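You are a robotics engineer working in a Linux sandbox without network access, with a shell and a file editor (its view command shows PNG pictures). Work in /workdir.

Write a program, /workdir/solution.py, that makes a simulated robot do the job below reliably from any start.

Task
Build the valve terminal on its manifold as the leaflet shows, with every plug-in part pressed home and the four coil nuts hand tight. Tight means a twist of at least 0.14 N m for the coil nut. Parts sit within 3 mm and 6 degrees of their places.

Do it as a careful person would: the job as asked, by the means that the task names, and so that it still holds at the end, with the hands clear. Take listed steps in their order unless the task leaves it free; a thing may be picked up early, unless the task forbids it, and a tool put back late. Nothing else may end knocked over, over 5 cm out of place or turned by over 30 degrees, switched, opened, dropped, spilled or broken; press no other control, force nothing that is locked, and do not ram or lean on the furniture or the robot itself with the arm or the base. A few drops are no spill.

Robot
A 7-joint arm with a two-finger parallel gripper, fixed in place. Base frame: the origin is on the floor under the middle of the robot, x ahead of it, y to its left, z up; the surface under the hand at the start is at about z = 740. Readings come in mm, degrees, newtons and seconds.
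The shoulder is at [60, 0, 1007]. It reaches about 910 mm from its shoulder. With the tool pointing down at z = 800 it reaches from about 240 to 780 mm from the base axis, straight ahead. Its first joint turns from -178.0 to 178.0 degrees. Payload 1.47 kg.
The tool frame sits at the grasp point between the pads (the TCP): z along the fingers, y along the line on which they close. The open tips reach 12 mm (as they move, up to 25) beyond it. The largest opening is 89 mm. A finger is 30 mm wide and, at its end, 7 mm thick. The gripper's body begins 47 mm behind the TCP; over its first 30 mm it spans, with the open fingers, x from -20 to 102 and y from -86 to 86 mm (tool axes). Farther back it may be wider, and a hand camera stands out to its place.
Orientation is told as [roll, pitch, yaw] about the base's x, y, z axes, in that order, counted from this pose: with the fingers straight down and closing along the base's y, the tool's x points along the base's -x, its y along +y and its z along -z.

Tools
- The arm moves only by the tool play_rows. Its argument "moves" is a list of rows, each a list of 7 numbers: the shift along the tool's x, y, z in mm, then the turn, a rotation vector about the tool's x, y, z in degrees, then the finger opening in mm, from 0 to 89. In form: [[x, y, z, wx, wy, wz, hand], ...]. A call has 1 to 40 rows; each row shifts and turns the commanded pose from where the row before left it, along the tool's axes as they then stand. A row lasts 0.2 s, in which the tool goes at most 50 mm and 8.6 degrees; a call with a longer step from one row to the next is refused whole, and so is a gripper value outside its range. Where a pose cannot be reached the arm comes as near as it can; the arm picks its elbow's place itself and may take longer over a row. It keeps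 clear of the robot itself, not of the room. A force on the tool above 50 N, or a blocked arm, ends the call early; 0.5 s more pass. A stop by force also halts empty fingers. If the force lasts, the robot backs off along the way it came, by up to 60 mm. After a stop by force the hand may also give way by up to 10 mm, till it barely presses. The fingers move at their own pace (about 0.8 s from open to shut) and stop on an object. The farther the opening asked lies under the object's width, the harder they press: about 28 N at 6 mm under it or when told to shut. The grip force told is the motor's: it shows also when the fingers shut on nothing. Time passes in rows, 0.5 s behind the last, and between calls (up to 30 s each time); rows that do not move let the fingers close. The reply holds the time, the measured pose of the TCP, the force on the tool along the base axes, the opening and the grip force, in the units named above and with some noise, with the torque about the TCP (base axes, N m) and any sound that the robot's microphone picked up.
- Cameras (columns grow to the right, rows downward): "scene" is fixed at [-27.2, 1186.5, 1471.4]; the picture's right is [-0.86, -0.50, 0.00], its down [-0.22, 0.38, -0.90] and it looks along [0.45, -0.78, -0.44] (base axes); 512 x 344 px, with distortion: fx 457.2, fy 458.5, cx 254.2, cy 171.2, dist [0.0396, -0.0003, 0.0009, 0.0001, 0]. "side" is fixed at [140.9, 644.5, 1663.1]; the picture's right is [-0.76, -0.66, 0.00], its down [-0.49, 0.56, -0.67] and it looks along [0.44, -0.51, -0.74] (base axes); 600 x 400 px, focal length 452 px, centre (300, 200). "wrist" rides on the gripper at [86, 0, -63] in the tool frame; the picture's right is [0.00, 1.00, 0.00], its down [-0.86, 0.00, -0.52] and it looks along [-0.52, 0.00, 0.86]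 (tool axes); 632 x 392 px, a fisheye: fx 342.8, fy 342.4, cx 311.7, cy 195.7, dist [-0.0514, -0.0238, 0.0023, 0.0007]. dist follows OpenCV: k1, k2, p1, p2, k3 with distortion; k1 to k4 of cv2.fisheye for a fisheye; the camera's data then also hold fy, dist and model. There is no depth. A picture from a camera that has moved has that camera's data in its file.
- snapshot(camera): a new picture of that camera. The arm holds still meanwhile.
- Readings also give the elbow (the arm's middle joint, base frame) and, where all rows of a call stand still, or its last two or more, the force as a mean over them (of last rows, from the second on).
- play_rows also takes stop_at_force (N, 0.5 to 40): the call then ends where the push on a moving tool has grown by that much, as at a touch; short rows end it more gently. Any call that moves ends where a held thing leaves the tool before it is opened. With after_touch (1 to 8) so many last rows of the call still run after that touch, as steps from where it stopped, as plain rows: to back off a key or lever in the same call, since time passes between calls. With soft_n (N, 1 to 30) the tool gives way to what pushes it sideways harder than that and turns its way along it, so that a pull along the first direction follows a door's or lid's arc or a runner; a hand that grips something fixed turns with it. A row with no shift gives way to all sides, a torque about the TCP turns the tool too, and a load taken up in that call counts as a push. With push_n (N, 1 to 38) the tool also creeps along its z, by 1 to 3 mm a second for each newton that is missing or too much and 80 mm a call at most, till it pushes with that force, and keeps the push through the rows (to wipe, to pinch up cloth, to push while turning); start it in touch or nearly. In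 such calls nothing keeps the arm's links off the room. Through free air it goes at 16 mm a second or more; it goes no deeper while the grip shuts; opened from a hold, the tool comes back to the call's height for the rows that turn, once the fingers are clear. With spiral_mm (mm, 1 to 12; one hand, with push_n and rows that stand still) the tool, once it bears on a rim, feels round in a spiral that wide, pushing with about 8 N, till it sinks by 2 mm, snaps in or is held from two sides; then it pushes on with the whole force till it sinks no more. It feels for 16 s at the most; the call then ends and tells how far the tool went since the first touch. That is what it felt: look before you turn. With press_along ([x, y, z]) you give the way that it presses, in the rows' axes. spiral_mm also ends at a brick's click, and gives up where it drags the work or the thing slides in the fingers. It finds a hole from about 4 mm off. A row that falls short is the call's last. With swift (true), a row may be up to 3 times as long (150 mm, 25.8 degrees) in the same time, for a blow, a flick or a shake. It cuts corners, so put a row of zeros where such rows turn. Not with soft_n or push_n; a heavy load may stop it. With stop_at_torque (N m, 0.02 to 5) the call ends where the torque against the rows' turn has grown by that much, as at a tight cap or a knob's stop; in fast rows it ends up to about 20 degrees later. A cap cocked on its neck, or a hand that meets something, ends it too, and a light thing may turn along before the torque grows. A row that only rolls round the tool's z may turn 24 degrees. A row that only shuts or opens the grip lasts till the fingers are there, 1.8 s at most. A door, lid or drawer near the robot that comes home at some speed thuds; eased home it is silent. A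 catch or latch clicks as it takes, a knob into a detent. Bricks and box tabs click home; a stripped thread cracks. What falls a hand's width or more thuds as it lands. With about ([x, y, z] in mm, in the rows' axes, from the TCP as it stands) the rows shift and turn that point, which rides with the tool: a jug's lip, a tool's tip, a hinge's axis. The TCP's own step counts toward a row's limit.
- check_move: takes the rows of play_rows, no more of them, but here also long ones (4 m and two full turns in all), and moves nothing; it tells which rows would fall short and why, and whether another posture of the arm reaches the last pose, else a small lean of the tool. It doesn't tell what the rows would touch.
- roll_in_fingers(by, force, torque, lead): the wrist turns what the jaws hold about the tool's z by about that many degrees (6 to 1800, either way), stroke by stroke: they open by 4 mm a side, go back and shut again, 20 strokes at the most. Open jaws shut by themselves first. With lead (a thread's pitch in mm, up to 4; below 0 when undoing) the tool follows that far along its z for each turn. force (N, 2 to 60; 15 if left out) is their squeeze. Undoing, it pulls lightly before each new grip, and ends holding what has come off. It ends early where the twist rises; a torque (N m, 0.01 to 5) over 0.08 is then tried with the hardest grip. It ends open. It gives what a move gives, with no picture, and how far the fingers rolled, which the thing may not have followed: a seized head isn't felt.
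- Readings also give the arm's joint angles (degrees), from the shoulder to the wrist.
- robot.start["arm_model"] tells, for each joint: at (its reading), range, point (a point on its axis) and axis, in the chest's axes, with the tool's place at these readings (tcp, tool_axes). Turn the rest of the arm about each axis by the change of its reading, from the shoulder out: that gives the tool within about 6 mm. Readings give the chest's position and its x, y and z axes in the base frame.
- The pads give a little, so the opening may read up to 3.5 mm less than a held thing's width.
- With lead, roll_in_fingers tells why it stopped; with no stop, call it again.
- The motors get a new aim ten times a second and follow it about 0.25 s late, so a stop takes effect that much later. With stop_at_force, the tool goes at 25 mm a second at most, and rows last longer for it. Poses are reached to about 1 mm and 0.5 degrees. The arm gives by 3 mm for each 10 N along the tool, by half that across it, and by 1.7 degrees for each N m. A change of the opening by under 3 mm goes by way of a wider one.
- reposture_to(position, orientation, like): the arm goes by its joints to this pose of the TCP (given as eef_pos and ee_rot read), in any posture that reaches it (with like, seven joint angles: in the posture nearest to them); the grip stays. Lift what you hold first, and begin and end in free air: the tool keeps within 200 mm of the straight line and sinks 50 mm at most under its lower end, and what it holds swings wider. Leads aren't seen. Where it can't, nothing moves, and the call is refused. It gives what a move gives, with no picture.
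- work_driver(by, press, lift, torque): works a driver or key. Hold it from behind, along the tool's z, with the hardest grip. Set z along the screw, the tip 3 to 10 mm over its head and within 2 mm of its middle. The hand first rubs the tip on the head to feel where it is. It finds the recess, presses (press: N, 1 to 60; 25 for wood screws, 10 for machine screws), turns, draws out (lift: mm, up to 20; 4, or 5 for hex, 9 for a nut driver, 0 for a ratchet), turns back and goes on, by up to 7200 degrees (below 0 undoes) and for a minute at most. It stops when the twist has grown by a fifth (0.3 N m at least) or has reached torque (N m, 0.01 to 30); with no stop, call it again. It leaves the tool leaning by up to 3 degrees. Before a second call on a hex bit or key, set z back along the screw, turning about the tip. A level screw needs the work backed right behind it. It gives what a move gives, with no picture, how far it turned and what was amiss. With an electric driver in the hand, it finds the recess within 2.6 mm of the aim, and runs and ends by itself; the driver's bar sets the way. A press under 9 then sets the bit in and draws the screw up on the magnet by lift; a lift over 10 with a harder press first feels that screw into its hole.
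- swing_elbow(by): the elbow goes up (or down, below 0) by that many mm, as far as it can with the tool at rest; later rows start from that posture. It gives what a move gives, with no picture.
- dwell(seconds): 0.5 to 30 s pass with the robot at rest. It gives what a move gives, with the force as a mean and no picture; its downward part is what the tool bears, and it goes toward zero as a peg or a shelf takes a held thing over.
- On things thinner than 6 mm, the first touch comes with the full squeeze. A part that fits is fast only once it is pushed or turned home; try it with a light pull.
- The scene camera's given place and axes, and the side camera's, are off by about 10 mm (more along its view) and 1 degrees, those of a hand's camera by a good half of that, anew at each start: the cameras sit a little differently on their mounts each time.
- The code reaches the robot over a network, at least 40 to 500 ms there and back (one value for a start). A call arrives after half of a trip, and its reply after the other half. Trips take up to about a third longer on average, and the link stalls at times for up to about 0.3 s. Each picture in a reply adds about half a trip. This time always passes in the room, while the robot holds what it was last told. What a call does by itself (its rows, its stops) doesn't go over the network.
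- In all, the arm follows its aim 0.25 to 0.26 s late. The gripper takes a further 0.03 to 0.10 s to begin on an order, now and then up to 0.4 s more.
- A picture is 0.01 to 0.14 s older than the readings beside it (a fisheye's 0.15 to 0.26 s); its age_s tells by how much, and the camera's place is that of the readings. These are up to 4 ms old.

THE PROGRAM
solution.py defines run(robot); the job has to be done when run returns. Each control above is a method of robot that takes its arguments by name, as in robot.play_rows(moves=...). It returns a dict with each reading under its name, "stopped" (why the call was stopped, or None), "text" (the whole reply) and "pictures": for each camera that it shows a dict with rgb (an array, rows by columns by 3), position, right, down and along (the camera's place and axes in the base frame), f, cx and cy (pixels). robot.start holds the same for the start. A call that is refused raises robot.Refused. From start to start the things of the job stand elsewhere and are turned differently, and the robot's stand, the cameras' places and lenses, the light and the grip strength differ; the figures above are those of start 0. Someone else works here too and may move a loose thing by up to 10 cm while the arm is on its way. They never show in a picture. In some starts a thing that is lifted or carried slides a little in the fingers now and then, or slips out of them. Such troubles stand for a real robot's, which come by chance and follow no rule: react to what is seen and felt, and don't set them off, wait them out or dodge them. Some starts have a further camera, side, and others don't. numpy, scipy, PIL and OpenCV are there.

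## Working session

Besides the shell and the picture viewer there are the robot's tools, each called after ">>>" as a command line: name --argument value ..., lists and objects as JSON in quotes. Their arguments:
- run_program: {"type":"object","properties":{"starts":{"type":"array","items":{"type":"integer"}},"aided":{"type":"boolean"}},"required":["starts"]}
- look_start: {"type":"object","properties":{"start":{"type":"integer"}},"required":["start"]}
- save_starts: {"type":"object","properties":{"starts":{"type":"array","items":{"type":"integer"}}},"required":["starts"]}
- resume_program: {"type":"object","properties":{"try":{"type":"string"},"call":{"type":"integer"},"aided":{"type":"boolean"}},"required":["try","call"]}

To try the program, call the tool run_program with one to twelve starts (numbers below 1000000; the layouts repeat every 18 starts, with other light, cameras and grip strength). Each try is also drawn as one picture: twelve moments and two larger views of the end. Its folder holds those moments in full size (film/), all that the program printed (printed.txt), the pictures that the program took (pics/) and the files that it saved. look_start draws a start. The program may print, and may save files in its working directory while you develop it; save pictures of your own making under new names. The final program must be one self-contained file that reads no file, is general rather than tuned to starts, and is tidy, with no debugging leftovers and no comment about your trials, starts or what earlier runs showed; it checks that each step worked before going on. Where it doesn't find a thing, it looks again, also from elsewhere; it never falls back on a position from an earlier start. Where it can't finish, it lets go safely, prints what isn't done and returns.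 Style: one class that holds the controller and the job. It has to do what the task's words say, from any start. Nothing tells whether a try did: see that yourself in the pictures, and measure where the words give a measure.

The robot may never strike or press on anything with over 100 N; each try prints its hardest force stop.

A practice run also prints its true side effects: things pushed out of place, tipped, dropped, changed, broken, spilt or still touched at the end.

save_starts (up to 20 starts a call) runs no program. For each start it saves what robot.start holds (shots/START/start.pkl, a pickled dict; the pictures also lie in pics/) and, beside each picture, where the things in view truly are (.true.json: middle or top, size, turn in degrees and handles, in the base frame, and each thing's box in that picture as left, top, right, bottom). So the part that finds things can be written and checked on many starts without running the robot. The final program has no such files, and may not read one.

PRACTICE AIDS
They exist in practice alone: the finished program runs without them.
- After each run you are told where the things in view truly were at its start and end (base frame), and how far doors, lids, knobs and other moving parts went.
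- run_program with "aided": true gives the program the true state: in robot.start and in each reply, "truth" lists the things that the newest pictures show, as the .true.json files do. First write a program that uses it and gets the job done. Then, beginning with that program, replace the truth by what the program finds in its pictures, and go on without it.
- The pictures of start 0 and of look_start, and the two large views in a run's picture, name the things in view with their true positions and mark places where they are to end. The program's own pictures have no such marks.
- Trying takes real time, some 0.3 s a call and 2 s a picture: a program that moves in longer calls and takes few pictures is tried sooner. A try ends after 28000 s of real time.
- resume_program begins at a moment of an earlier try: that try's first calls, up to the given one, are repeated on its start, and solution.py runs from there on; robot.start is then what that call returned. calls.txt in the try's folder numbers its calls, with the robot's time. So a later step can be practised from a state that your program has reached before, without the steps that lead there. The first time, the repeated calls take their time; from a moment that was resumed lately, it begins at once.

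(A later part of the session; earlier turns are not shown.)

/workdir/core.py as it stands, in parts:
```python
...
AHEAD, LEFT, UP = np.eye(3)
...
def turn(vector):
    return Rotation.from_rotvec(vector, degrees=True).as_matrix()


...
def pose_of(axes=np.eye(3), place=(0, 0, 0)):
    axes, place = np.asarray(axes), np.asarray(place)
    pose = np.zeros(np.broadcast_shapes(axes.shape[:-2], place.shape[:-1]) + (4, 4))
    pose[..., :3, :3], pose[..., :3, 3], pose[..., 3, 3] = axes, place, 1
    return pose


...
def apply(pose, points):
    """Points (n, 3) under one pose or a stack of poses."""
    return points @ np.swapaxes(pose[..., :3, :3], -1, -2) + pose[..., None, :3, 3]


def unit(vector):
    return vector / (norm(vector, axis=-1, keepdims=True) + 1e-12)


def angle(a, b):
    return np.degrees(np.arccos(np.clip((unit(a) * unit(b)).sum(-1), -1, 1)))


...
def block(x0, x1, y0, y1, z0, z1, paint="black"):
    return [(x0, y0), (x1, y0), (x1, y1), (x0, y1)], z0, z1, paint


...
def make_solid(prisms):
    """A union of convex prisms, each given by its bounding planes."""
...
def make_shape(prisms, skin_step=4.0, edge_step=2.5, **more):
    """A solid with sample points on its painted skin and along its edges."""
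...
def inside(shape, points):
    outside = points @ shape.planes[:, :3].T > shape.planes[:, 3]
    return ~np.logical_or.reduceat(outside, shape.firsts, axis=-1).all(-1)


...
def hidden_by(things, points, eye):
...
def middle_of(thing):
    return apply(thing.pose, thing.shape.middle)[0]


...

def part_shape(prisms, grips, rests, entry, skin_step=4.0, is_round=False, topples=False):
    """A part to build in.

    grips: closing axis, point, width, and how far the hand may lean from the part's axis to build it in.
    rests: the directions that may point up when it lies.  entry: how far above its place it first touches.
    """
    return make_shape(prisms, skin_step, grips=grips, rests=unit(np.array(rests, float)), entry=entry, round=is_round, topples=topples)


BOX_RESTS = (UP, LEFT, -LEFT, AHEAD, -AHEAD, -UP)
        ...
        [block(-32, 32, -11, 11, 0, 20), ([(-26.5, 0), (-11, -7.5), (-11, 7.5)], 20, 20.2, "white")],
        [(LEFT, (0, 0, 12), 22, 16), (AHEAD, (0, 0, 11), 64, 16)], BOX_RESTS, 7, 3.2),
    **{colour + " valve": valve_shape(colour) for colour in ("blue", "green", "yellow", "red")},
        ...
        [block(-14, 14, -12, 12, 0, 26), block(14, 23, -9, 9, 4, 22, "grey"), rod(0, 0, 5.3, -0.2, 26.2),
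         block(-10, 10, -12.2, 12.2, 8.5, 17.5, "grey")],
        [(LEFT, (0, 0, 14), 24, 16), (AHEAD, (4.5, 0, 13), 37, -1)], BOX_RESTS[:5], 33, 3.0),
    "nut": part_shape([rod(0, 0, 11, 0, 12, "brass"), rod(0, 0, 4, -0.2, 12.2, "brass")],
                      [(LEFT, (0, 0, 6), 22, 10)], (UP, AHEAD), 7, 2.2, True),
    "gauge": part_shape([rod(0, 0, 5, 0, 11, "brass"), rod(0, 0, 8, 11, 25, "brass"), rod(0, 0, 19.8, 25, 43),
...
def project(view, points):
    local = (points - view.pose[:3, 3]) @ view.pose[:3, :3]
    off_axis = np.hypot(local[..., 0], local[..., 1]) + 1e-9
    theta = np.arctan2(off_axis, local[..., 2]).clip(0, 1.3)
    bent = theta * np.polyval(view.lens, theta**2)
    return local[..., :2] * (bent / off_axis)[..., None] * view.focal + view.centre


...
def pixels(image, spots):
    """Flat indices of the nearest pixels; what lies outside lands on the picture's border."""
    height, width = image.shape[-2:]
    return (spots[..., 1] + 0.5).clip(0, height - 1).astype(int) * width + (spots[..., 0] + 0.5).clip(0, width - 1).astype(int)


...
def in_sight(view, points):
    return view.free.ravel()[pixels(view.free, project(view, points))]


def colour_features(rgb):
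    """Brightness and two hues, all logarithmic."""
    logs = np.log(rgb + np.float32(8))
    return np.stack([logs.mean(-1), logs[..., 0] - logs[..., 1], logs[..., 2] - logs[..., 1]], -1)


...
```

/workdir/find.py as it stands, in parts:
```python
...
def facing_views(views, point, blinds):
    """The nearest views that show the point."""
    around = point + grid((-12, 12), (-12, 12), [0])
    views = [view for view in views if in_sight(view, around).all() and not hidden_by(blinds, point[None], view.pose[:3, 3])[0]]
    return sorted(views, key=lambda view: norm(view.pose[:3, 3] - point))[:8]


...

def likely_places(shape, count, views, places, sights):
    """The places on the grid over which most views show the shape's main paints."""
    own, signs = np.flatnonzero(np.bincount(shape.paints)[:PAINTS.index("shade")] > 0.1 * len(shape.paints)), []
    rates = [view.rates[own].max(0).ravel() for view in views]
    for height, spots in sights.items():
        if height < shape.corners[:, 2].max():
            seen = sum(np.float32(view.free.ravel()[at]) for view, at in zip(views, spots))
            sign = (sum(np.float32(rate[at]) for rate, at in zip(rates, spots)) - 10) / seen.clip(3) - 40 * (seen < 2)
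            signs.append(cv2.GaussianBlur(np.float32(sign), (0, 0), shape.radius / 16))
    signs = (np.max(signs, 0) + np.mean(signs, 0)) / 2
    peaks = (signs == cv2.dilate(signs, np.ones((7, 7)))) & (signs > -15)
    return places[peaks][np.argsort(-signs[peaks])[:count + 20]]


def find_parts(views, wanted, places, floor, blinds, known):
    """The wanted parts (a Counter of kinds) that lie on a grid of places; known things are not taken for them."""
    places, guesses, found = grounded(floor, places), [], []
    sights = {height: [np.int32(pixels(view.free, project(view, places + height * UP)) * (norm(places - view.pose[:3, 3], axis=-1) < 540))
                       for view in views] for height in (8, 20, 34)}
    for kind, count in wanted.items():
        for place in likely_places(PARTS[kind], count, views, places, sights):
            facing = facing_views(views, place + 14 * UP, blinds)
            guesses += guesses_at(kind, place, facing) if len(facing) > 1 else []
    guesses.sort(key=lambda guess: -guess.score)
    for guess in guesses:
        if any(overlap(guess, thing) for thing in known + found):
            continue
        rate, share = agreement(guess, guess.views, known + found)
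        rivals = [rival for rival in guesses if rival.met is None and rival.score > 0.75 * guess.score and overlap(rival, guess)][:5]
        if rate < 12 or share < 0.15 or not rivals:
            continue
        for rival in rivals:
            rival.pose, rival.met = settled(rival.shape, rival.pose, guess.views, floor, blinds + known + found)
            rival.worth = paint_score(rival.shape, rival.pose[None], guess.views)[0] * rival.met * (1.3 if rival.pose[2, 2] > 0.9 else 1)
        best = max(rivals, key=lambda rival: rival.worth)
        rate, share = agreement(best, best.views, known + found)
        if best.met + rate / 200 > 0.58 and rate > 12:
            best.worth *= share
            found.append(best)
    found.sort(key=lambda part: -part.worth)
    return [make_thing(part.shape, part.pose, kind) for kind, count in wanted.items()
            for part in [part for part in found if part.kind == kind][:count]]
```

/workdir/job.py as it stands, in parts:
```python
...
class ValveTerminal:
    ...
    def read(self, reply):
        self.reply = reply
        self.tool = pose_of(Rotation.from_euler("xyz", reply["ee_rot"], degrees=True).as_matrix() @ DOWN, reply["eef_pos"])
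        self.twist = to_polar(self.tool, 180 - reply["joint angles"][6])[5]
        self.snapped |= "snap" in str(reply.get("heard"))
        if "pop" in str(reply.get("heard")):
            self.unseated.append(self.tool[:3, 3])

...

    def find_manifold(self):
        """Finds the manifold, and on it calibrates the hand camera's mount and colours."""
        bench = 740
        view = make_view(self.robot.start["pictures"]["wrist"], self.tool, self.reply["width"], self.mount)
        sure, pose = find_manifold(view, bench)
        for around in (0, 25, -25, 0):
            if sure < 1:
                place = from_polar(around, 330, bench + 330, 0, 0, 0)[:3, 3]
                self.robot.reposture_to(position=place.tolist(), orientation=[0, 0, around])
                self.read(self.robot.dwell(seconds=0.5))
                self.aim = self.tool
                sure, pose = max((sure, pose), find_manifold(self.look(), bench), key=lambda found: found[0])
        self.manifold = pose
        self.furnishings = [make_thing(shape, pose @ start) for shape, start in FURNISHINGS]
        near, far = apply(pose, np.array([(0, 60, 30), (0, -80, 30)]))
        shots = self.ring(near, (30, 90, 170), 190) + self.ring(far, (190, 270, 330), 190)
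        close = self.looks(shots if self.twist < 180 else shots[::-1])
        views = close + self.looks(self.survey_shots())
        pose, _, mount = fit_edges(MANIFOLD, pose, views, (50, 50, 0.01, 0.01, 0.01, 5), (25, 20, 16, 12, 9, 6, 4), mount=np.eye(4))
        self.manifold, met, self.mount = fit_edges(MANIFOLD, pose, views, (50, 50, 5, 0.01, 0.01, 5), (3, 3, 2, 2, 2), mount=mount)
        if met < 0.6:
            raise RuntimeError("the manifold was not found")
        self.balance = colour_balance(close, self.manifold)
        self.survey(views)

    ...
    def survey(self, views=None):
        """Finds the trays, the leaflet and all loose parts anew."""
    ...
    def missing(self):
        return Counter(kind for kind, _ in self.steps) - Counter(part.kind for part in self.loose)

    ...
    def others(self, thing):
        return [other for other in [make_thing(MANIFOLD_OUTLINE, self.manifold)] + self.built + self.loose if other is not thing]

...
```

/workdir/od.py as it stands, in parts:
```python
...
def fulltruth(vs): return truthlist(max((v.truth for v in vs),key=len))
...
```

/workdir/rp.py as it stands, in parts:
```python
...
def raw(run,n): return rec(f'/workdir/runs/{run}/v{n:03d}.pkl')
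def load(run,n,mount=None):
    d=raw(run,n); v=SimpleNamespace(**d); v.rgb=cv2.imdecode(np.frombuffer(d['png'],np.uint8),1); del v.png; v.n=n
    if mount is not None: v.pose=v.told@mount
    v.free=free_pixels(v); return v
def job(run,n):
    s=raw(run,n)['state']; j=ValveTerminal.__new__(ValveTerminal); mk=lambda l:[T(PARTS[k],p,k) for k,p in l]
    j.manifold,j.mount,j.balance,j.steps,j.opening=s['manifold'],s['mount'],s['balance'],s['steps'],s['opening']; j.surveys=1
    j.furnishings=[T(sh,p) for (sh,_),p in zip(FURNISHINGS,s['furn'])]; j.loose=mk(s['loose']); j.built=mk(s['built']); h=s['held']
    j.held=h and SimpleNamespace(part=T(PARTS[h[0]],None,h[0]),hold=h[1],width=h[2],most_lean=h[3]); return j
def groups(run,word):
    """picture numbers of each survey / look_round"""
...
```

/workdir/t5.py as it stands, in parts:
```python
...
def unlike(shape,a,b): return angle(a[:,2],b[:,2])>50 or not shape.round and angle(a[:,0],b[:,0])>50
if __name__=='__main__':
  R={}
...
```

View /workdir/v/m.png

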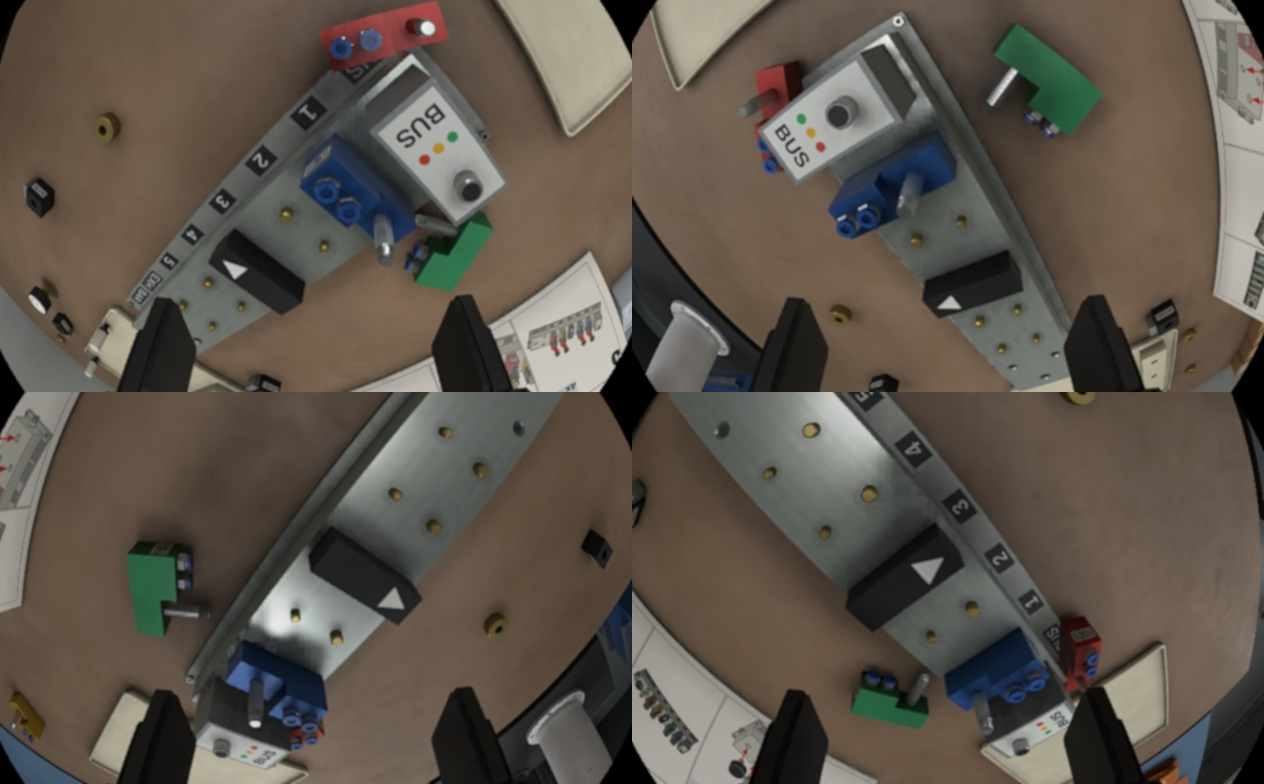

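```bash
cd /workdir && export OMP_NUM_THREADS=1 && python3 - <<'E'
from rp import *
for n in range(34,80):
    d=raw('015_start3',n)
    v=[(t['centre'],t['yaw'],t['tilt']) for t in d['truth'] if t['name']=='air valve' and abs(t['centre'][0]-534)<30 and -60<t['centre'][1]<120]
    if v: print(n,d['state']['calls'],d['where'][-1],v)
E
awk '$1>=279 && $1<=292' runs/015_start3/log.txt | cut -c1-230; echo;  awk '$1>=395 && $1<=408' runs/015_start3/log.txt | cut -c1-230
```

```text
34 155 look_round [([534.0, 76.0, 802.0], -89.0, 0)]
35 158 survey [([534.0, 76.0, 802.0], -89.0, 0)]
36 161 survey [([534.0, 76.0, 802.0], -89.0, 0)]
37 164 survey [([534.0, 76.0, 802.0], -89.0, 0)]
38 167 survey [([534.0, 76.0, 802.0], -89.0, 0)]
39 170 survey [([534.0, 76.0, 802.0], -89.0, 0)]
40 173 survey [([534.0, 76.0, 802.0], -89.0, 0)]
41 176 survey [([534.0, 76.0, 802.0], -89.0, 0)]
42 179 survey [([534.0, 76.0, 802.0], -89.0, 0)]
43 182 survey [([534.0, 76.0, 802.0], -89.0, 0)]
44 185 survey [([534.0, 76.0, 802.0], -89.0, 0)]
45 188 survey [([534.0, 76.0, 802.0], -89.0, 0)]
46 191 survey [([534.0, 76.0, 802.0], -89.0, 0)]
47 194 survey [([534.0, 76.0, 802.0], -89.0, 0)]
48 197 survey [([534.0, 76.0, 802.0], -89.0, 0)]
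49 200 survey [([534.0, 76.0, 802.0], -89.0, 0)]
50 203 survey [([534.0, 76.0, 802.0], -89.0, 0)]
51 206 survey [([534.0, 76.0, 802.0], -89.0, 0)]
52 209 survey [([534.0, 76.0, 802.0], -89.0, 0)]
53 212 survey [([534.0, 76.0, 802.0], -89.0, 0)]
54 215 survey [([534.0, 76.0, 802.0], -89.0, 0)]
55 218 survey [([534.0, 76.0, 802.0], -89.0, 0)]
56 221 survey [([534.0, 76.0, 802.0], -89.0, 0)]
57 224 survey [([534.0, 76.0, 802.0], -89.0, 0)]
58 227 survey [([534.0, 76.0, 802.0], -89.0, 0)]
59 230 survey [([534.0, 76.0, 802.0], -89.0, 0)]
60 233 survey [([534.0, 76.0, 802.0], -89.0, 0)]
61 236 survey [([534.0, 76.0, 802.0], -89.0, 0)]
62 239 confirm [([534.0, 76.0, 802.0], -89.0, 0)]
63 249 look_in_hand [([534.0, 76.0, 802.0], -89.0, 0)]
64 258 confirm [([534.0, 76.0, 802.0], -89.0, 0)]
65 267 look_in_hand [([534.0, 76.0, 802.0], -89.0, 0)]
66 275 confirm [([534.0, 76.0, 802.0], -89.0, 0)]
67 283 look_in_hand [([535.0, 41.0, 786.0], -15.0, 90), ([539.0, 28.0, 824.0], -90.0, 2)]
68 287 look_in_hand [([535.0, 42.0, 786.0], -93.0, 88)]
69 297 look_round [([535.0, 42.0, 786.0], -93.0, 88)]
70 300 look_round [([535.0, 42.0, 786.0], -93.0, 88)]
71 303 look_round [([535.0, 42.0, 786.0], -93.0, 88)]
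72 306 look_round [([535.0, 42.0, 786.0], -93.0, 88)]
73 309 survey [([535.0, 42.0, 786.0], -93.0, 88)]
74 312 survey [([535.0, 42.0, 786.0], -93.0, 88)]
75 315 survey [([535.0, 42.0, 786.0], -93.0, 88)]
76 318 survey [([535.0, 42.0, 786.0], -93.0, 88)]
77 321 survey [([535.0, 42.0, 786.0], -93.0, 88)]
78 324 survey [([535.0, 42.0, 786.0], -93.0, 88)]
79 327 survey [([535.0, 42.0, 786.0], -93.0, 88)]
 279    464    . {'moves': 2} [333.9, 483.0, 764.2] [-0.1, 0.3, -89.6] F [-0.17, -0.1, -0.07] Tz 0.0 w 64.0 27.6  
 280    466    . {'moves': 4} [333.7, 485.0, 784.4] [0.4, 0.4, -89.4] F [-1.1, 1.7, 5.9] Tz 0.02 w 51.5 27.4  
 280    466   > bring_over 
 282    472    . {'moves': 22} [533.3, 27.9, 841.5] [-0.6, -0.2, -90.3] F [0.05, -0.68, 0.2] Tz 0.04 w 51.5 27.4  {'heard': 'pop'}
 282    472    > look_in_hand 
 283    472     picture 67
 283    472    < look_in_hand badly True met 0.37 moved [-1.8 -0.1 21.1] pitch 2.3 new ERR [-6.  -0.9  0.2] yaw -0.3 tilt 2/2 old ERR [-5.7  0.9 21.3] yaw -0.3 tilt 1/2 cpu 0.2
 283    472   > park 
 286    478    . {'moves': 20} [330.5, 484.3, 858.1] [0.4, -2.0, -10.3] F [0.31, 0.26, -1.96] Tz -0.02 w 51.5 27.2  
 286    478    > look_in_hand 
 287    478     picture 68
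 287    478    < look_in_hand badly True met 0.24 moved [0. 0. 0.] pitch -0.0 new ERR [-0.2 -7.   4.8] yaw -0.3 tilt 0/1 old ERR [-0.2 -7.   4.8] yaw -0.3 tilt 0/1 cpu 0.2
 288    479    . {'moves': 2} [332.4, 483.9, 826.0] [0.1, -1.9, -9.9] F [0.1, 0.2, -0.9] Tz 0.03 w 51.5 27.0  
 289    481    . {'moves': 2, 'stop_at_force': 3} [332.5, 483.4, 790.0] [0.1, -1.9, -9.9] F [-0.3, -1.0, -1.1] Tz -0.02 w 51.5 26.9  
 290    482    . {'moves': 11, 'stop_at_force': 1.5} [333.3, 484.0, 790.0] [0.1, -1.9, -9.9] F [0.3, 1.0, -0.1] Tz 0.02 w 51.5 27.2 STOP stopped in row 2: the force on the tool changed by as much as was asked; the commanded pos {'
 291    484    . {'moves': 2} [333.2, 484.0, 790.0] [0.1, -1.9, -9.9] F [0.27, 0.15, 0.12] Tz 0.01 w 71.7 0.1  
 292    485    . {'moves': 3} [333.2, 483.9, 860.7] [0.1, -1.9, -9.8] F [-0.1, 1.0, 0.2] Tz -0.01 w 71.7 0.0  
 292    485    > look_round [-200.  500.    0.]

 395    654    . {'moves': 4, 'stop_at_force': 6} [334.8, 488.8, 767.6] [0.1, 0.0, 170.4] F [0.2, 0.5, -0.1] Tz -0.01 w 81.4 0.1  
 396    655    . {'moves': 2} [334.8, 489.1, 768.0] [0.0, 0.0, 170.4] F [0.22, 0.3, 0.19] Tz -0.02 w 63.8 27.5  
 397    657    . {'moves': 4} [334.7, 489.5, 782.6] [0.0, 0.0, 170.4] F [-0.3, 0.3, -1.7] Tz -0.01 w 63.8 27.5  
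 397    657   > bring_over 
 399    662    . {'moves': 23} [532.6, 26.1, 850.3] [0.0, 0.0, 90.1] F [0.11, 0.0, -1.41] Tz -0.03 w 63.8 27.5  
 399    662    > look_in_hand 
 400    662     picture 101
 400    662    < look_in_hand badly False met 0.72 moved [ 0.1 -0.   0.3] pitch -0.3 new ERR [-0.4  0.6 -0.3] yaw 0.1 tilt 0/0 old ERR [-0.5  0.7  0.1] yaw 0.1 tilt 0/0 cpu 0.2
 402    665    . {'moves': 7} [534.2, 30.3, 848.7] [0.0, 0.0, 90.1] F [-0.04, -0.11, -0.79] Tz 0.01 w 63.8 27.9  
 403    667    . {'moves': 2, 'stop_at_force': 3} [535.8, 32.0, 825.2] [0.0, 0.0, 90.1] F [0.5, 0.8, 0.3] Tz 0.02 w 63.8 27.8 STOP stopped in row 1: the force on the tool changed by as much as was asked; the commanded pos {'stoppe
 404    668    . {'moves': 2} [536.9, 31.7, 871.3] [0.0, 0.0, 90.1] F [0.5, 0.5, -0.9] Tz 0.04 w 63.8 28.0  
 404    668    !! bring_over RuntimeError('it touched something too soon')
 404    668   !! build_in RuntimeError('it touched something too soon')
 404    668  > build_in green valve ========
 404    668   > bring_over 
 404    668   > park 
 407    678    . {'moves': 39} [335.6, 484.8, 838.0] [-0.1, 0.4, -30.4] F [0.11, 0.23, -1.63] Tz 0.01 w 63.8 27.1  
 407    678    > look_in_hand 
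 408    678     picture 102
 408    678    < look_in_hand badly True met 0.67 moved [-0.2 -0.   0.3] pitch -0.3 new ERR [ 0.2 -0.6 -0.9] yaw -0.4 tilt 0/0 old ERR [ 0.1 -0.5 -0.6] yaw -0.4 tilt 0/0 cpu 0.2
```

```bash
cd /workdir; grep -n -E "> start_nut|< tighten" runs/015_start12/log.txt | cut -c1-200; for r in 015_start12 015_start1 015_start5; do grep -A4 -B2 "> start_nut" runs/$r/log.txt | grep -v start_nut | cut -c1-150; done
```

```text
625: 474    811   > start_nut 
673: 520    910   < tighten True coil ERR [0.5 0.8 0.2] yaw 1.0 tilt 0/0 nut ERR [ 0.  -0.2  0.2] yaw 0.0 tilt 0/0 cpu 0.2
738: 566    989   > start_nut 
780: 606   1084   < tighten True coil ERR [-0.5 -0.2  0.2] yaw -0.0 tilt 0/0 nut ERR [ 0.  -0.2  0.2] yaw 0.0 tilt 0/0 cpu 0.2
874: 672   1189   > start_nut 
919: 715   1285   < tighten True coil ERR [0.5 0.8 0.2] yaw 1.0 tilt 0/0 nut ERR [-0.   0.8  0.2] yaw 0.0 tilt 0/0 cpu 0.2
1011: 779   1396   > start_nut 
1102: 868   1596   < tighten False coil ERR [ 0.5 -0.2  0.1] yaw 2.0 tilt 0/0 nut ERR [-1.   0.8  0.1] yaw 0.0 tilt 0/180 cpu 0.3
 473    810    . {'moves': 2, 'stop_at_force': 3} [550.2, 76.6, 868.7] [0.0, 0.6, -14.8] F [0.3, 0.0, -0.4] Tz 0.0 w 21.2 27.6  
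 474    811    . {'moves': 2, 'stop_at_force': 3} [549.2, 75.5, 864.3] [0.0, 0.6, -15.3] F [-0.8, -0.6, -0.3] Tz 0.01 w 21.2 28.0  
 475    812    . {'moves': 6, 'push_n': 3} [549.9, 75.2, 861.1] [0.1, 0.5, -15.3] F [0.55, 0.22, 1.26] Tz -0.04 w 21.2 28.1  
 476    821    . {'moves': 40, 'push_n': 3, 'stop_at_torque': 0.1} [549.7, 75.7, 859.7] [0.1, 0.6, 35.0] F [1.58, 1.25, 2.38] Tz -0.03 w 21.2 28.3  {'
 477    822    . {'moves': 2} [549.1, 76.2, 858.6] [-0.2, 0.6, 34.8] F [0.03, 0.4, 0.73] Tz -0.01 w 33.6 0.1  
 477    822   > tighten 
--
 565    988    . {'moves': 2, 'stop_at_force': 3} [549.0, 30.6, 861.2] [0.0, 0.3, -15.0] F [-0.5, -0.3, -0.8] Tz -0.01 w 21.1 27.9  
 566    989    . {'moves': 2, 'stop_at_force': 3} [548.2, 29.8, 861.2] [0.0, 0.3, -15.0] F [0.4, 0.1, -0.5] Tz 0.01 w 21.1 27.6  
 567    991    . {'moves': 6, 'push_n': 3} [548.1, 29.8, 858.4] [0.2, 0.1, -15.0] F [-1.04, 0.17, 2.25] Tz -0.01 w 21.1 28.5  
 568   1000    . {'moves': 40, 'push_n': 3, 'stop_at_torque': 0.1} [548.2, 28.9, 857.3] [-0.2, 0.0, 34.9] F [-0.56, 0.05, 3.09] Tz 0.04 w 21.1 27.9  {
 569   1001    . {'moves': 2} [548.1, 28.8, 856.2] [-0.2, -0.1, 34.8] F [-0.03, -0.07, 0.65] Tz 0.03 w 33.6 0.1  
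 569   1001   > tighten 
--
 671   1188    . {'moves': 2, 'stop_at_force': 3} [548.5, -62.7, 861.1] [-0.1, 0.2, -30.4] F [-0.1, -0.1, -0.6] Tz 0.0 w 22.3 27.8  
 672   1189    . {'moves': 2, 'stop_at_force': 3} [548.0, -61.7, 860.9] [0.3, -0.5, -29.8] F [0.6, -0.1, 0.1] Tz -0.05 w 22.3 27.5  
 673   1191    . {'moves': 6, 'push_n': 3} [547.7, -61.5, 858.6] [0.2, -0.4, -29.9] F [-1.12, -0.14, 1.9] Tz 0.0 w 22.3 27.1  
 674   1200    . {'moves': 40, 'push_n': 3, 'stop_at_torque': 0.1} [548.0, -62.5, 857.4] [0.0, -0.3, 20.0] F [-0.58, -0.77, 1.63] Tz -0.03 w 22.3 27.1
 675   1201    . {'moves': 2} [548.5, -62.0, 856.3] [0.1, -0.3, 20.1] F [-0.4, -0.06, 0.3] Tz 0.02 w 33.9 0.0  
 675   1201   > tighten 
--
 778   1394    . {'moves': 2, 'stop_at_force': 3} [546.4, -107.4, 862.9] [0.1, 2.1, -30.1] F [-0.7, -0.4, -0.4] Tz -0.01 w 21.2 28.5  
 779   1396    . {'moves': 2, 'stop_at_force': 3} [547.2, -106.6, 862.7] [0.0, 2.1, -30.1] F [1.3, 0.0, -1.1] Tz -0.01 w 21.2 27.9  
 780   1398    . {'moves': 6, 'push_n': 3} [547.9, -107.5, 855.2] [0.0, 2.1, -30.2] F [0.16, -0.3, -0.13] Tz 0.0 w 21.2 27.7  
 781   1406    . {'moves': 40, 'push_n': 3, 'stop_at_torque': 0.1} [547.4, -109.2, 851.6] [0.1, 2.4, 19.9] F [-0.07, 1.05, 3.57] Tz 0.02 w 21.2 27.8  
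 782   1408    . {'moves': 2} [547.3, -109.2, 851.6] [0.1, 2.4, 19.9] F [0.15, 0.33, -0.16] Tz 0.0 w 34.4 0.1  
 782   1408   > tighten 
 384    647    . {'moves': 2, 'stop_at_force': 3} [547.8, 226.9, 860.1] [0.3, 0.5, 0.1] F [-0.2, 0.2, -0.6] Tz 0.0 w 22.1 27.8  
 385    648    . {'moves': 2, 'stop_at_force': 3} [548.8, 225.4, 860.0] [-0.1, 0.3, -0.4] F [-1.3, 0.0, -1.5] Tz 0.01 w 22.1 27.9  
 386    650    . {'moves': 6, 'push_n': 3} [549.3, 225.7, 858.0] [-0.1, 0.2, -0.4] F [-1.11, -0.2, 1.61] Tz -0.03 w 21.7 27.5  
 387    659    . {'moves': 40, 'push_n': 3, 'stop_at_torque': 0.1} [549.4, 225.7, 856.8] [0.0, 0.3, 49.5] F [-0.23, 0.52, 2.94] Tz -0.02 w 21.7 27.5  
 388    660    . {'moves': 2} [549.5, 225.6, 855.9] [0.0, 0.3, 49.4] F [-0.29, 0.18, 0.62] Tz 0.01 w 33.7 0.1  
 388    660   > tighten 
--
 458    792    . {'moves': 2, 'stop_at_force': 3} [547.3, 178.8, 867.2] [-0.1, 0.3, -0.2] F [0.0, 0.4, -0.5] Tz 0.01 w 21.2 27.5  
 459    793    . {'moves': 2, 'stop_at_force': 3} [549.1, 179.8, 860.9] [-0.1, 0.3, -0.2] F [0.6, 0.0, -0.2] Tz 0.02 w 21.2 28.0  
 460    795    . {'moves': 6, 'push_n': 3} [549.1, 179.9, 858.6] [-0.1, 0.3, -0.2] F [-1.04, -0.36, 1.68] Tz -0.02 w 21.2 27.8  {'heard': 'pop'}
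 461    804    . {'moves': 40, 'push_n': 3, 'stop_at_torque': 0.1} [549.0, 179.3, 857.4] [-0.1, 0.4, 50.0] F [-0.75, -0.54, 2.87] Tz 0.01 w 21.2 27.9 
 462    805    . {'moves': 2} [549.2, 179.4, 856.4] [-0.1, 0.4, 50.0] F [0.04, 0.27, 0.29] Tz 0.03 w 33.5 0.0  
 462    805   > tighten 
--
 536    944    . {'moves': 2, 'stop_at_force': 3} [549.0, 87.8, 862.2] [0.2, 0.7, -14.7] F [0.5, -0.4, -0.2] Tz 0.02 w 22.1 28.0  
 537    945    . {'moves': 2, 'stop_at_force': 3} [550.6, 87.2, 862.3] [0.2, 0.0, -15.2] F [0.6, 0.1, -0.7] Tz 0.01 w 22.1 28.1  
 538    947    . {'moves': 6, 'push_n': 3} [550.3, 87.4, 859.8] [0.1, 0.0, -15.2] F [-1.21, -0.19, 2.4] Tz 0.0 w 22.1 28.0  {'heard': 'pop'}
 539    955    . {'moves': 40, 'push_n': 3, 'stop_at_torque': 0.1} [550.2, 88.0, 858.5] [-0.2, 0.4, 34.6] F [-0.64, 0.17, 2.67] Tz -0.01 w 21.4 27.6  
 540    956    . {'moves': 2} [550.4, 88.1, 857.5] [-0.2, 0.1, 34.7] F [-0.22, -0.03, 0.4] Tz -0.03 w 33.6 0.1  
 540    956   > tighten 
--
 611   1093    . {'moves': 2, 'stop_at_force': 3} [548.7, 42.6, 868.1] [0.2, -0.1, -15.0] F [0.0, 0.4, -0.6] Tz 0.0 w 21.9 28.2  
 612   1094    . {'moves': 2, 'stop_at_force': 3} [549.4, 41.5, 863.1] [0.2, -0.1, -15.1] F [0.1, 0.0, -0.8] Tz -0.02 w 21.9 27.5  
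 613   1096    . {'moves': 6, 'push_n': 3} [549.7, 41.5, 860.1] [0.1, -0.1, -15.0] F [-1.25, -0.22, 1.72] Tz -0.01 w 21.9 27.7  {'heard': 'pop'}
 614   1105    . {'moves': 40, 'push_n': 3, 'stop_at_torque': 0.1} [549.7, 42.0, 859.0] [0.1, 0.2, 35.1] F [-2.45, -0.84, 3.67] Tz 0.02 w 21.9 27.9  
 615   1106    . {'moves': 2} [549.5, 41.9, 859.0] [0.1, 0.2, 34.9] F [-0.05, -0.03, -0.01] Tz -0.02 w 34.1 0.1  
 615   1106   > tighten 
 429    765    . {'moves': 2, 'stop_at_force': 3} [545.6, 173.3, 867.7] [-0.1, -0.5, 0.0] F [0.1, -0.1, -0.5] Tz 0.04 w 22.1 28.4  
 430    766    . {'moves': 2, 'stop_at_force': 3} [547.5, 175.9, 860.6] [0.2, -0.9, 0.0] F [0.0, -0.8, -0.3] Tz -0.03 w 22.1 27.9  
 431    768    . {'moves': 6, 'push_n': 3} [548.1, 176.0, 858.9] [0.2, -0.9, 0.0] F [-1.13, -1.09, 1.62] Tz 0.04 w 22.1 28.0  {'heard': 'pop'}
 432    777    . {'moves': 40, 'push_n': 3, 'stop_at_torque': 0.1} [548.4, 175.1, 857.6] [-0.2, -0.9, 49.8] F [-0.27, -1.39, 2.87] Tz -0.02 w 22.1 27.
 433    778    . {'moves': 2} [548.4, 175.1, 856.7] [-0.2, -1.0, 49.8] F [0.19, -0.19, 0.59] Tz 0.0 w 33.9 0.1  
 433    778   > tighten 
--
 506    921    . {'moves': 2, 'stop_at_force': 3} [549.8, 131.6, 863.4] [-0.4, -1.0, 0.4] F [0.2, -0.2, 0.2] Tz -0.01 w 21.8 28.0  
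 507    922    . {'moves': 2, 'stop_at_force': 3} [549.3, 129.8, 862.2] [0.3, -0.9, -0.1] F [-0.1, -0.1, -0.1] Tz 0.03 w 21.8 28.0  
 508    924    . {'moves': 6, 'push_n': 3} [549.5, 129.8, 860.3] [0.3, -1.0, -0.1] F [-1.12, -0.33, 1.76] Tz 0.04 w 21.8 28.0  {'heard': 'pop'}
 509    933    . {'moves': 40, 'push_n': 3, 'stop_at_torque': 0.1} [549.6, 129.6, 859.1] [0.1, -1.0, 49.6] F [-0.06, 0.16, 2.54] Tz 0.02 w 21.1 28.4  
 510    934    . {'moves': 2} [549.5, 129.8, 858.2] [0.1, -1.0, 49.6] F [-0.14, 0.14, 0.52] Tz 0.0 w 34.7 0.1  
 510    934   > tighten 
--
 589   1082    . {'moves': 2, 'stop_at_force': 3} [550.5, 38.2, 863.8] [0.1, 0.0, -15.0] F [0.4, -0.6, -1.0] Tz -0.02 w 21.8 27.8  
 590   1083    . {'moves': 2, 'stop_at_force': 3} [550.4, 36.3, 862.4] [0.1, 0.0, -15.0] F [-0.3, 0.6, -0.8] Tz 0.03 w 21.8 27.9  
 591   1085    . {'moves': 6, 'push_n': 3} [550.4, 37.3, 860.3] [0.0, 0.4, -15.0] F [-0.93, 0.41, 2.03] Tz 0.01 w 21.8 28.2  
 592   1094    . {'moves': 40, 'push_n': 3, 'stop_at_torque': 0.1} [550.2, 38.5, 858.8] [0.2, 0.2, 34.6] F [0.1, 0.55, 2.97] Tz -0.02 w 21.4 27.8  
 593   1096    . {'moves': 2} [550.2, 38.6, 858.0] [0.2, 0.2, 35.1] F [0.1, -0.02, 0.44] Tz 0.01 w 33.7 0.1  
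 593   1096   > tighten 
--
 686   1282    . {'moves': 2, 'stop_at_force': 3} [561.1, -9.4, 860.8] [-0.4, -0.8, -15.0] F [-1.2, 0.0, 0.1] Tz 0.01 w 21.2 28.4  
 687   1283    . {'moves': 2, 'stop_at_force': 3} [559.8, -10.7, 859.9] [0.3, -0.7, -15.0] F [1.1, -0.7, 0.8] Tz 0.04 w 21.2 28.1  
 688   1285    . {'moves': 6, 'push_n': 3} [559.8, -11.3, 857.2] [0.1, -0.8, -15.0] F [0.5, -0.97, 1.45] Tz 0.0 w 21.2 27.7  {'heard': 'pop'}
 689   1294    . {'moves': 40, 'push_n': 3, 'stop_at_torque': 0.1} [558.1, -1.9, 855.8] [0.0, -0.8, 34.8] F [0.66, -0.79, 3.08] Tz 0.04 w 21.2 27.8  
 690   1295    . {'moves': 2} [557.5, -1.7, 855.2] [0.0, -0.8, 34.8] F [-0.14, -0.11, 0.63] Tz 0.06 w 34.6 0.1  
 690   1295   > tighten 
```

```bash
cd /workdir && cp job.py job_v2.py && cp plan.py plan_v2.py && cp core.py core_v2.py && cp find.py find_v2.py && cat t24.py od.py t19.py && grep -h "< inspect" runs/015_*/log.txt | awk '{for(i=1;i<=NF;i++) if($i=="met") print $(i+1)}' | sort -n | awk '{a[NR]=$1} END{print NR, a[1],a[2],a[3],a[4],a[5],a[int(NR/4)],a[int(NR/2)],a[NR]}'
```

```text
from rp import *
c=[]
for f in sorted(glob.glob('runs/015_start*/v*.pkl')):
    run=f.split('/')[1]; n=int(f[-7:-4])
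    if n>170: continue
    d=raw(run,n); s=d['state']; ts=[p for k,p in s['loose']+s['built'] if k=='coil']
    if s['held'] and s['held'][0]=='coil' and s['held'][2]>30: ts.append(d['tool']@inv(s['held'][1]))
    for p in ts:
        for side in(-1,1):
            q=apply(p,np.array([0,12*side,13.]))[0]; e=d['pose'][:3,3]-q; co=unit(e)@p[:3,1]*side
            if co>0 and angle(-e,d['pose'][:3,2])<35: c.append((co/norm(e),run,n,p,side,norm(e),co))
c.sort(key=lambda a:-a[0]); ims=[]; seen=Counter()
for w,run,n,p,side,dist,co in c:
    if seen[run]>3 or len(ims)>=24: continue
    seen[run]+=1; v=load(run,n)
    g=grid(np.linspace(26,0,156),np.linspace(16,-16,192)*side); pts=apply(p,np.c_[g[:,1],np.full(len(g),12.*side),g[:,0]])
    im=cv2.remap(v.rgb[...,::-1],np.float32(project(v,pts)).reshape(156,192,2),None,cv2.INTER_CUBIC); im=np.uint8(255*(im/255.)**0.6)
    cv2.putText(im,f'{run[9:]} {n} s{side} {dist:.0f} {co:.2f}',(3,14),0,.45,(0,255,255)); ims.append(im)
cv2.imwrite('v/m.png',np.vstack([np.hstack(ims[i:i+6]) for i in range(0,24,6)]))
"""offline data helpers"""
import pickle,glob,time,os
exec(''.join(open('/workdir/'+f+'.py').read() for f in ('core','find','plan')))
from mont import mont
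np.set_printoptions(suppress=True,precision=2,linewidth=220)
def rec(f): return pickle.load(open(f,'rb'))
def toolpose(o): return pose_of(Rotation.from_euler('xyz',o['ee_rot'],degrees=True).as_matrix()@DOWN,o['eef_pos'])
def offs(fs): return np.median([np.array(r['pic']['position'])-(toolpose(r['o'])@CAMERA)[:3,3] for r in map(rec,fs)],0)
def ld(f,mount):
    r=rec(f); v=make_view(r['pic'],toolpose(r['o']),r['o']['width'],mount); v.truth=r['snap'].get('truth'); v.name=f; return v
SURV=['s%d%d'%(a,b) for a in(0,1) for b in range(7)]; CAL=['c%d'%k for k in range(6)]
def layout(i,names=SURV):
    man,mount=pickle.load(open('cal2.pkl','rb'))[i]
    return man,[ld(f'data/{i}/{n}.pkl',mount) for n in names]
def truthlist(tr):
    out=[];k=0
    for t in tr:
        n={'solenoid coil':'coil','coil nut':'nut'}.get(t['name'],t['name'])
        if n=='air valve': n=('blue','green','yellow','red')[k%4]+' valve'; k+=1
        if n not in PARTS: continue
        s=PARTS[n]; R=turn((t['yaw']+90)*UP); c=np.array(t['centre'],float)
        out.append(SimpleNamespace(kind=n,shape=s,pose=pose_of(R,np.r_[(c-R@s.middle)[:2],t['foot_top_z'][0]]),tilt=t['tilt'],centre=c,yaw=t['yaw']+90))
    return out
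def fulltruth(vs): return truthlist(max((v.truth for v in vs),key=len))
def overlay(v,things,sc=1,im=None,col=(0,0,255)):
    im=cv2.resize(v.rgb[...,::-1],None,fx=sc,fy=sc,interpolation=cv2.INTER_CUBIC) if im is None else im
    for t in things:
        at,_=visible_edges(t.shape,t.pose,v,())
        for q in project(v,at): cv2.circle(im,tuple(((q+.5)*sc).astype(int).tolist()),1 if sc>1 else 0,col,-1)
    return im
def crop(v,t,size=200,margin=1.4):
    c=apply(t.pose,t.shape.middle)[0]; px=t.shape.radius*margin*343/norm(c-v.pose[:3,3]); sc=size/2/px; q=project(v,c)
    M=np.array([[sc,0,size/2-sc*q[0]],[0,sc,size/2-sc*q[1]]]); im=cv2.warpAffine(v.rgb[...,::-1],M,(size,size),flags=cv2.INTER_CUBIC)
    at,_=visible_edges(t.shape,t.pose,v,())
    for u in project(v,at): cv2.circle(im,tuple((M@[*u,1]).round().astype(int).tolist()),0,(0,0,255) if 'red' not in getattr(t,'kind','') else (0,255,255),-1)
    return im
from rp import *
import sys
run=sys.argv[1]; kind=sys.argv[2]; at=np.array(eval(sys.argv[3]),float); ims=[]
g0=od.guesses_at; s0=od.settled
for gi in map(int,sys.argv[4:]):
    g=groups(run,'survey')[gi]; j=job(run,g[0]); vs=[load(run,n) for n in g]; c=apply(j.manifold,at)[0]; print('survey',g[0],len(g))
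    def ga(k,place,views):
        r=g0(k,place,views)
        if k==kind and norm((place-c)[:2])<50: print(' ',apply(inv(j.manifold),place).round(),len(views),[(round(x.score),int(angle(x.pose[:3,2],UP)),round(agreement(x,views)[0])) for x in r])
        return r
    def st(*a):
        r=s0(*a)
        if norm((r[0][:3,3]-c)[:2])<50: print('  settled',apply(inv(j.manifold),r[0][:3,3]).round(),r[0][2,:3],round(r[1],2),round(paint_score(a[0],r[0][None],a[2])[0]))
        return r
    od.guesses_at=ga; od.settled=st; j.survey(vs); print(j.missing())
    t=[p for p in j.loose if p.kind==kind] or [T(PARTS[kind],pose_of(place=c),kind)]
    fv=facing_views(vs,c,[]); ims.append(np.hstack([crop(v,t[0],250,1.6) for v in fv[:5]]+[np.zeros((250,250,3),np.uint8)]*(5-len(fv[:5]))))
cv2.imwrite('v/m.png',np.vstack(ims))
102 0.62 0.63 0.65 0.65 0.66 0.73 0.77 0.92
```

```bash
cd /workdir && python3 - <<'E'
import re
def sub(f, a, b, n=1):
    s=open(f).read(); assert s.count(a)>=1, (f,a); open(f,'w').write(s.replace(a,b) if n==0 else s.replace(a,b,n))
sub('core.py','''def part_shape(prisms, grips, rests, entry, skin_step=4.0, is_round=False, topples=False):
    """A part to build in.

    grips: closing axis, point, width, and how far the hand may lean from the part's axis to build it in.
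    rests: the directions that may point up when it lies.  entry: how far above its place it first touches.
    """
    return make_shape(prisms, skin_step, grips=grips, rests=unit(np.array(rests, float)), entry=entry, round=is_round, topples=topples)
''','''def part_shape(prisms, grips, rests, entry, skin_step=4.0, is_round=False, topples=False, twins=()):
    """A part to build in.

    grips: closing axis, point, width, and how far the hand may lean from the part's axis to build it in.
    rests: the directions that may point up when it lies.  entry: how far above its place it first touches.
    twins: turns that leave its outline as it is; only its last prism, a light mark, tells them apart.
    """
    return make_shape(prisms, skin_step, grips=grips, rests=unit(np.array(rests, float)), entry=entry, round=is_round, topples=topples,
                      twins=twins)
''')
sub('core.py','''BOX_RESTS, 7, 3.2),''','''BOX_RESTS, 7, 3.2,
        twins=[turn(roll * AHEAD) @ turn(yaw * UP) for roll in (0, 90, 180, 270) for yaw in (0, 180)]),''')
sub('core.py','''block(-10, 10, -12.2, 12.2, 8.5, 17.5, "grey")],''','''block(-11.2, 11.2, -12.2, 12.2, 10.5, 19.5, "grey")],''')
sub('core.py','''37, -1)], BOX_RESTS[:5], 33, 3.0),''','''37, -1)], BOX_RESTS, 33, 3.0, twins=[np.eye(3), turn(180 * AHEAD)]),''')
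sub('core.py','''22, 10)], (UP, AHEAD), 7, 2.2, True),''','''22, 10)], (UP, AHEAD, -UP), 7, 2.2, True),''')
sub('find.py','''def likely_places(''','''def marked_pose(part, views, others):
    """Of the poses in which a part has the same outline, the one whose light mark the views show best."""
    shape, mark = part.shape, make_shape(part.shape.prisms[-1:], 1.2, 10)
    outer = ~inside(make_solid(shape.prisms[:-1]), mark.skin + 0.1 * mark.normals)
    poses = [part.pose @ pose_of(twin, shape.middle - twin @ shape.middle) for twin in shape.twins]
    scores = np.zeros(len(poses))
    for view in views:
        eye, light = view.pose[:3, 3], colour_features(view.rgb)[..., 0].ravel()
        usual = np.median(light[pixels(view.free, project(view, apply(part.pose, shape.skin)))])
        for i, pose in enumerate(poses):
            points = apply(pose, mark.skin[outer])
            facing = (unit(eye - points) * (mark.normals[outer] @ pose[:3, :3].T)).sum(1).clip(0)
            seen = facing * in_sight(view, points) * ~hidden_by(others, points, eye)
            scores[i] += seen @ (light[pixels(view.free, project(view, points))] - usual - 0.5)
    marked_pose.scores = scores
    return poses[scores.argmax()]


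def likely_places(''')
E
cat > t25.py <<'E'
"""marked_pose on look_round pictures"""
from rp import *
import sys
for run in sorted(os.listdir('runs')):
    if not run.startswith('015'): continue
    for g in groups(run,'look_round'):
        if g[-1]>200 or not os.path.exists(f'runs/{run}/v{g[-1]+1:03d}.pkl'): continue
        j=job(run,g[-1]+1); vs=[load(run,n) for n in g]
        for p in j.loose+j.built:
            if p.kind not in('coil','blanking plate'): continue
            c=middle_of(p); fv=[v for v in facing_views(vs,c,[]) if norm(v.pose[:3,3]-c)<290]
            if len(fv)<3: continue
            marked_pose(p,fv,j.others(p)); name={'coil':'solenoid coil'}.get(p.kind,p.kind)
            t=min([t for t in vs[0].truth+vs[1].truth if t['name']==name],key=lambda t:norm(t['centre']-c))
            s=od.marked_pose.scores
            print(run[9:],g[0],p.kind[:5],len(fv),'tilt',round(angle(p.pose[:3,2],UP)),t['tilt'],round(norm(t['centre']-c)),'margin',round(s[0]-s[1:].max(),1),s.round())
E
export OMP_NUM_THREADS=1; python3 t25.py | head -70
```

```text
0 55 coil 4 tilt 90 90 1 margin -49.9 [-72. -22.]
0 80 coil 3 tilt 0 180 1 margin -44.5 [-52.  -7.]
12 62 blank 4 tilt 0 0 0 margin 182.6 [ 179. -118.  -76.  -95.   -4.   -6.  -47.  -58.]
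12 62 coil 3 tilt 0 0 1 margin 79.6 [ -29. -108.]
12 62 coil 3 tilt 0 0 1 margin 92.7 [ 47. -45.]
12 67 coil 4 tilt 0 0 1 margin 87.2 [ -77. -164.]
12 67 coil 4 tilt 0 0 1 margin 102.8 [ -37. -140.]
17 105 coil 4 tilt 0 0 1 margin 40.1 [-25. -65.]
17 110 coil 4 tilt 0 0 1 margin 54.1 [-19. -73.]
17 115 coil 4 tilt 0 0 1 margin 44.2 [-23. -68.]
17 123 coil 4 tilt 0 0 0 margin 82.1 [ 57. -25.]
17 155 blank 4 tilt 0 0 0 margin 209.0 [ 206. -130. -126.  -44.   -3.   -4.  -24.  -22.]
17 155 coil 4 tilt 0 0 0 margin 93.1 [  6. -87.]
2 59 blank 4 tilt 0 0 1 margin 227.2 [ 224. -141.  -46.  -50.   -4.   -3.  -79.  -76.]
2 64 blank 4 tilt 0 0 0 margin 233.6 [ 231. -138.  -47.  -49.   -4.   -3.  -65.  -58.]
2 168 blank 4 tilt 0 0 0 margin 182.1 [ 179. -138.  -33.  -32.   -4.   -3.  -71.  -31.]
2 168 coil 4 tilt 0 0 1 margin 43.5 [ -83. -127.]
2 168 coil 4 tilt 0 2 1 margin 96.1 [  3. -94.]
2 168 coil 3 tilt 0 0 1 margin 43.9 [ 10. -34.]
3 31 blank 4 tilt 0 0 0 margin 223.1 [ 220. -122.  -37.  -42.   -5.   -3. -101. -102.]
5 25 blank 4 tilt 0 0 1 margin 195.4 [ 193. -146. -118. -132.   -2.   -7.  -10.   -9.]
5 53 coil 4 tilt 0 0 1 margin 59.2 [-21. -81.]
5 53 blank 4 tilt 0 0 0 margin 193.5 [ 192. -130.   -8.  -17.   -2.   -2.  -48.   -7.]
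5 53 coil 4 tilt 0 0 1 margin 78.9 [ -40. -119.]
5 53 coil 3 tilt 0 0 1 margin 103.2 [ 14. -89.]
```

```bash
cd /workdir && cat t15.py && python3 - <<'E'
def sub(f, a, b, n=1):
    s=open(f).read(); assert s.count(a)>=1, (f,a); open(f,'w').write(s.replace(a,b) if n==0 else s.replace(a,b,n))
sub('find.py','''            best.worth *= share
''','''            best.worth *= share
            best.pose = marked_pose(best, best.views, blinds + known + found) if best.shape.twins else best.pose
''')
E
cat > t26.py <<'E'
"""replay first surveys of the runs: python3 t26.py run..."""
from rp import *
import sys
m0=od.marked_pose; M=[]
def mp(p,*a):
    r=m0(p,*a); s=mp.scores if hasattr(mp,'scores') else m0.scores; M.append(f'{p.kind[0]}{s[0]-s[1:].max():.0f}'); return r
od.marked_pose=mp
def replay(run,gi=0):
    if gi==0:
        n=1
        while raw(run,n)['where'][1]=='find_manifold': n+=1
        j=job(run,n); vs=[load(run,k,j.mount) for k in range(1,n)]
    else:
        g=groups(run,'survey')[gi-1]; j=job(run,g[0]); vs=[load(run,n) for n in g]
    return j,vs
if __name__=='__main__':
  for run in sys.argv[1:]:
    j,vs=replay(run); M.clear(); j.survey(vs); tr=fulltruth(vs)
    bad=[(p.kind,middle_of(p).round(),round(angle(p.pose[:3,2],UP))) for p in j.loose if p.kind!='gauge' and not any(norm(t.centre-middle_of(p))<4 and abs(t.tilt-angle(p.pose[:3,2],UP))<15 and t.shape.radius==p.shape.radius for t in tr)]
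    print(run,dict(j.missing()),bad,' '.join(M))
E
export OMP_NUM_THREADS=1; (python3 t26.py 015_start{0,1,2,3} > a.txt & python3 t26.py 015_start{5,9,12,17} > b.txt; wait); cat a.txt b.txt
```

```text
from od import *
import sys
T=make_thing
for i in map(int,sys.argv[1:]):
    man,vs=layout(i,CAL+SURV); gain=colour_balance(vs[:6],man); vs=vs[6:]; old=pickle.load(open('fix.pkl','rb'))[i][1]; t0=time.time()
    cl=[(T(MANIFOLD_OUTLINE,man),('grey','white','black','tray')),(T(PIN_ROWS,man),('brass','yellow'))]
    for v in vs: rate_paints(v,gain); mask_paints(v,cl)
    fs=[]; msg=''
    for (shape,p0),o in zip(FURNISHINGS,old):
        p,met=find_furnishing(shape,man@p0,vs); fs.append(T(shape,p)); d=norm((p-o)[:3,3])
        if d>2 or met<.55: msg+=f' fix{len(fs)} d{d:.0f} met{met:.2f}'
    cl+=[(T(BEYOND_BENCH,man),PAINTS),(T(CARTONS,man),PAINTS),(T(LEAFLET_OUTLINE,fs[0].pose),PAINTS)]
    for v in vs: rate_paints(v,gain); mask_paints(v,cl)
    floor=make_terrain([T(MANIFOLD_OUTLINE,man)]+fs[1:],man[2,3],(0,-3)); t1=time.time()
    places=apply(man,grid(np.arange(-330,330,4),np.arange(-610,590,4),[0])).reshape(165,-1,3)
    out=find_parts(vs,Counter(k for k,_ in STEPS),places,floor,[T(MANIFOLD_OUTLINE,man),T(LEAFLET_OUTLINE,fs[0].pose)],[]); t2=time.time()
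    for u in fulltruth(vs):
        cs=[t for t in out if t.kind==u.kind and norm(middle_of(t)-u.centre)<10]
        if not cs: msg+=f' MISS {u.kind}'; continue
        t=cs[0]; dy=0 if t.shape.round else (np.degrees(np.arctan2(t.pose[1,0],t.pose[0,0]))-u.yaw+180)%360-180; tilt=angle(t.pose[:3,2],UP)
        if norm(middle_of(t)-u.centre)>2 or abs(dy)>3 or abs(tilt-u.tilt)>4: msg+=f' {u.kind}{(middle_of(t)-u.centre).round()} y{dy:.0f} t{tilt:.0f}/{u.tilt}'
    pickle.dump([(t.kind,t.pose) for t in out],open(f'v/found{i}.pkl','wb'))
    print(i,len(out),round(t1-t0),round(t2-t1),msg)
015_start0 {} [] b412 c100 c76 c93 c10
015_start1 {} [] c176 c56 c67 b365 c27
015_start2 {'coil': 1} [] b400 c92 c63 c96
015_start3 {'nut': 1, 'silencer': 2} [] c30 b225 c72 c34 c40
015_start5 {} [] b239 c112 c51 c79 c33
015_start9 {} [] b379 c119 c20 c92 c8
015_start12 {} [] b393 c116 c66 c51 c61
015_start17 {} [] b301 c106 c120 c52 c142
```

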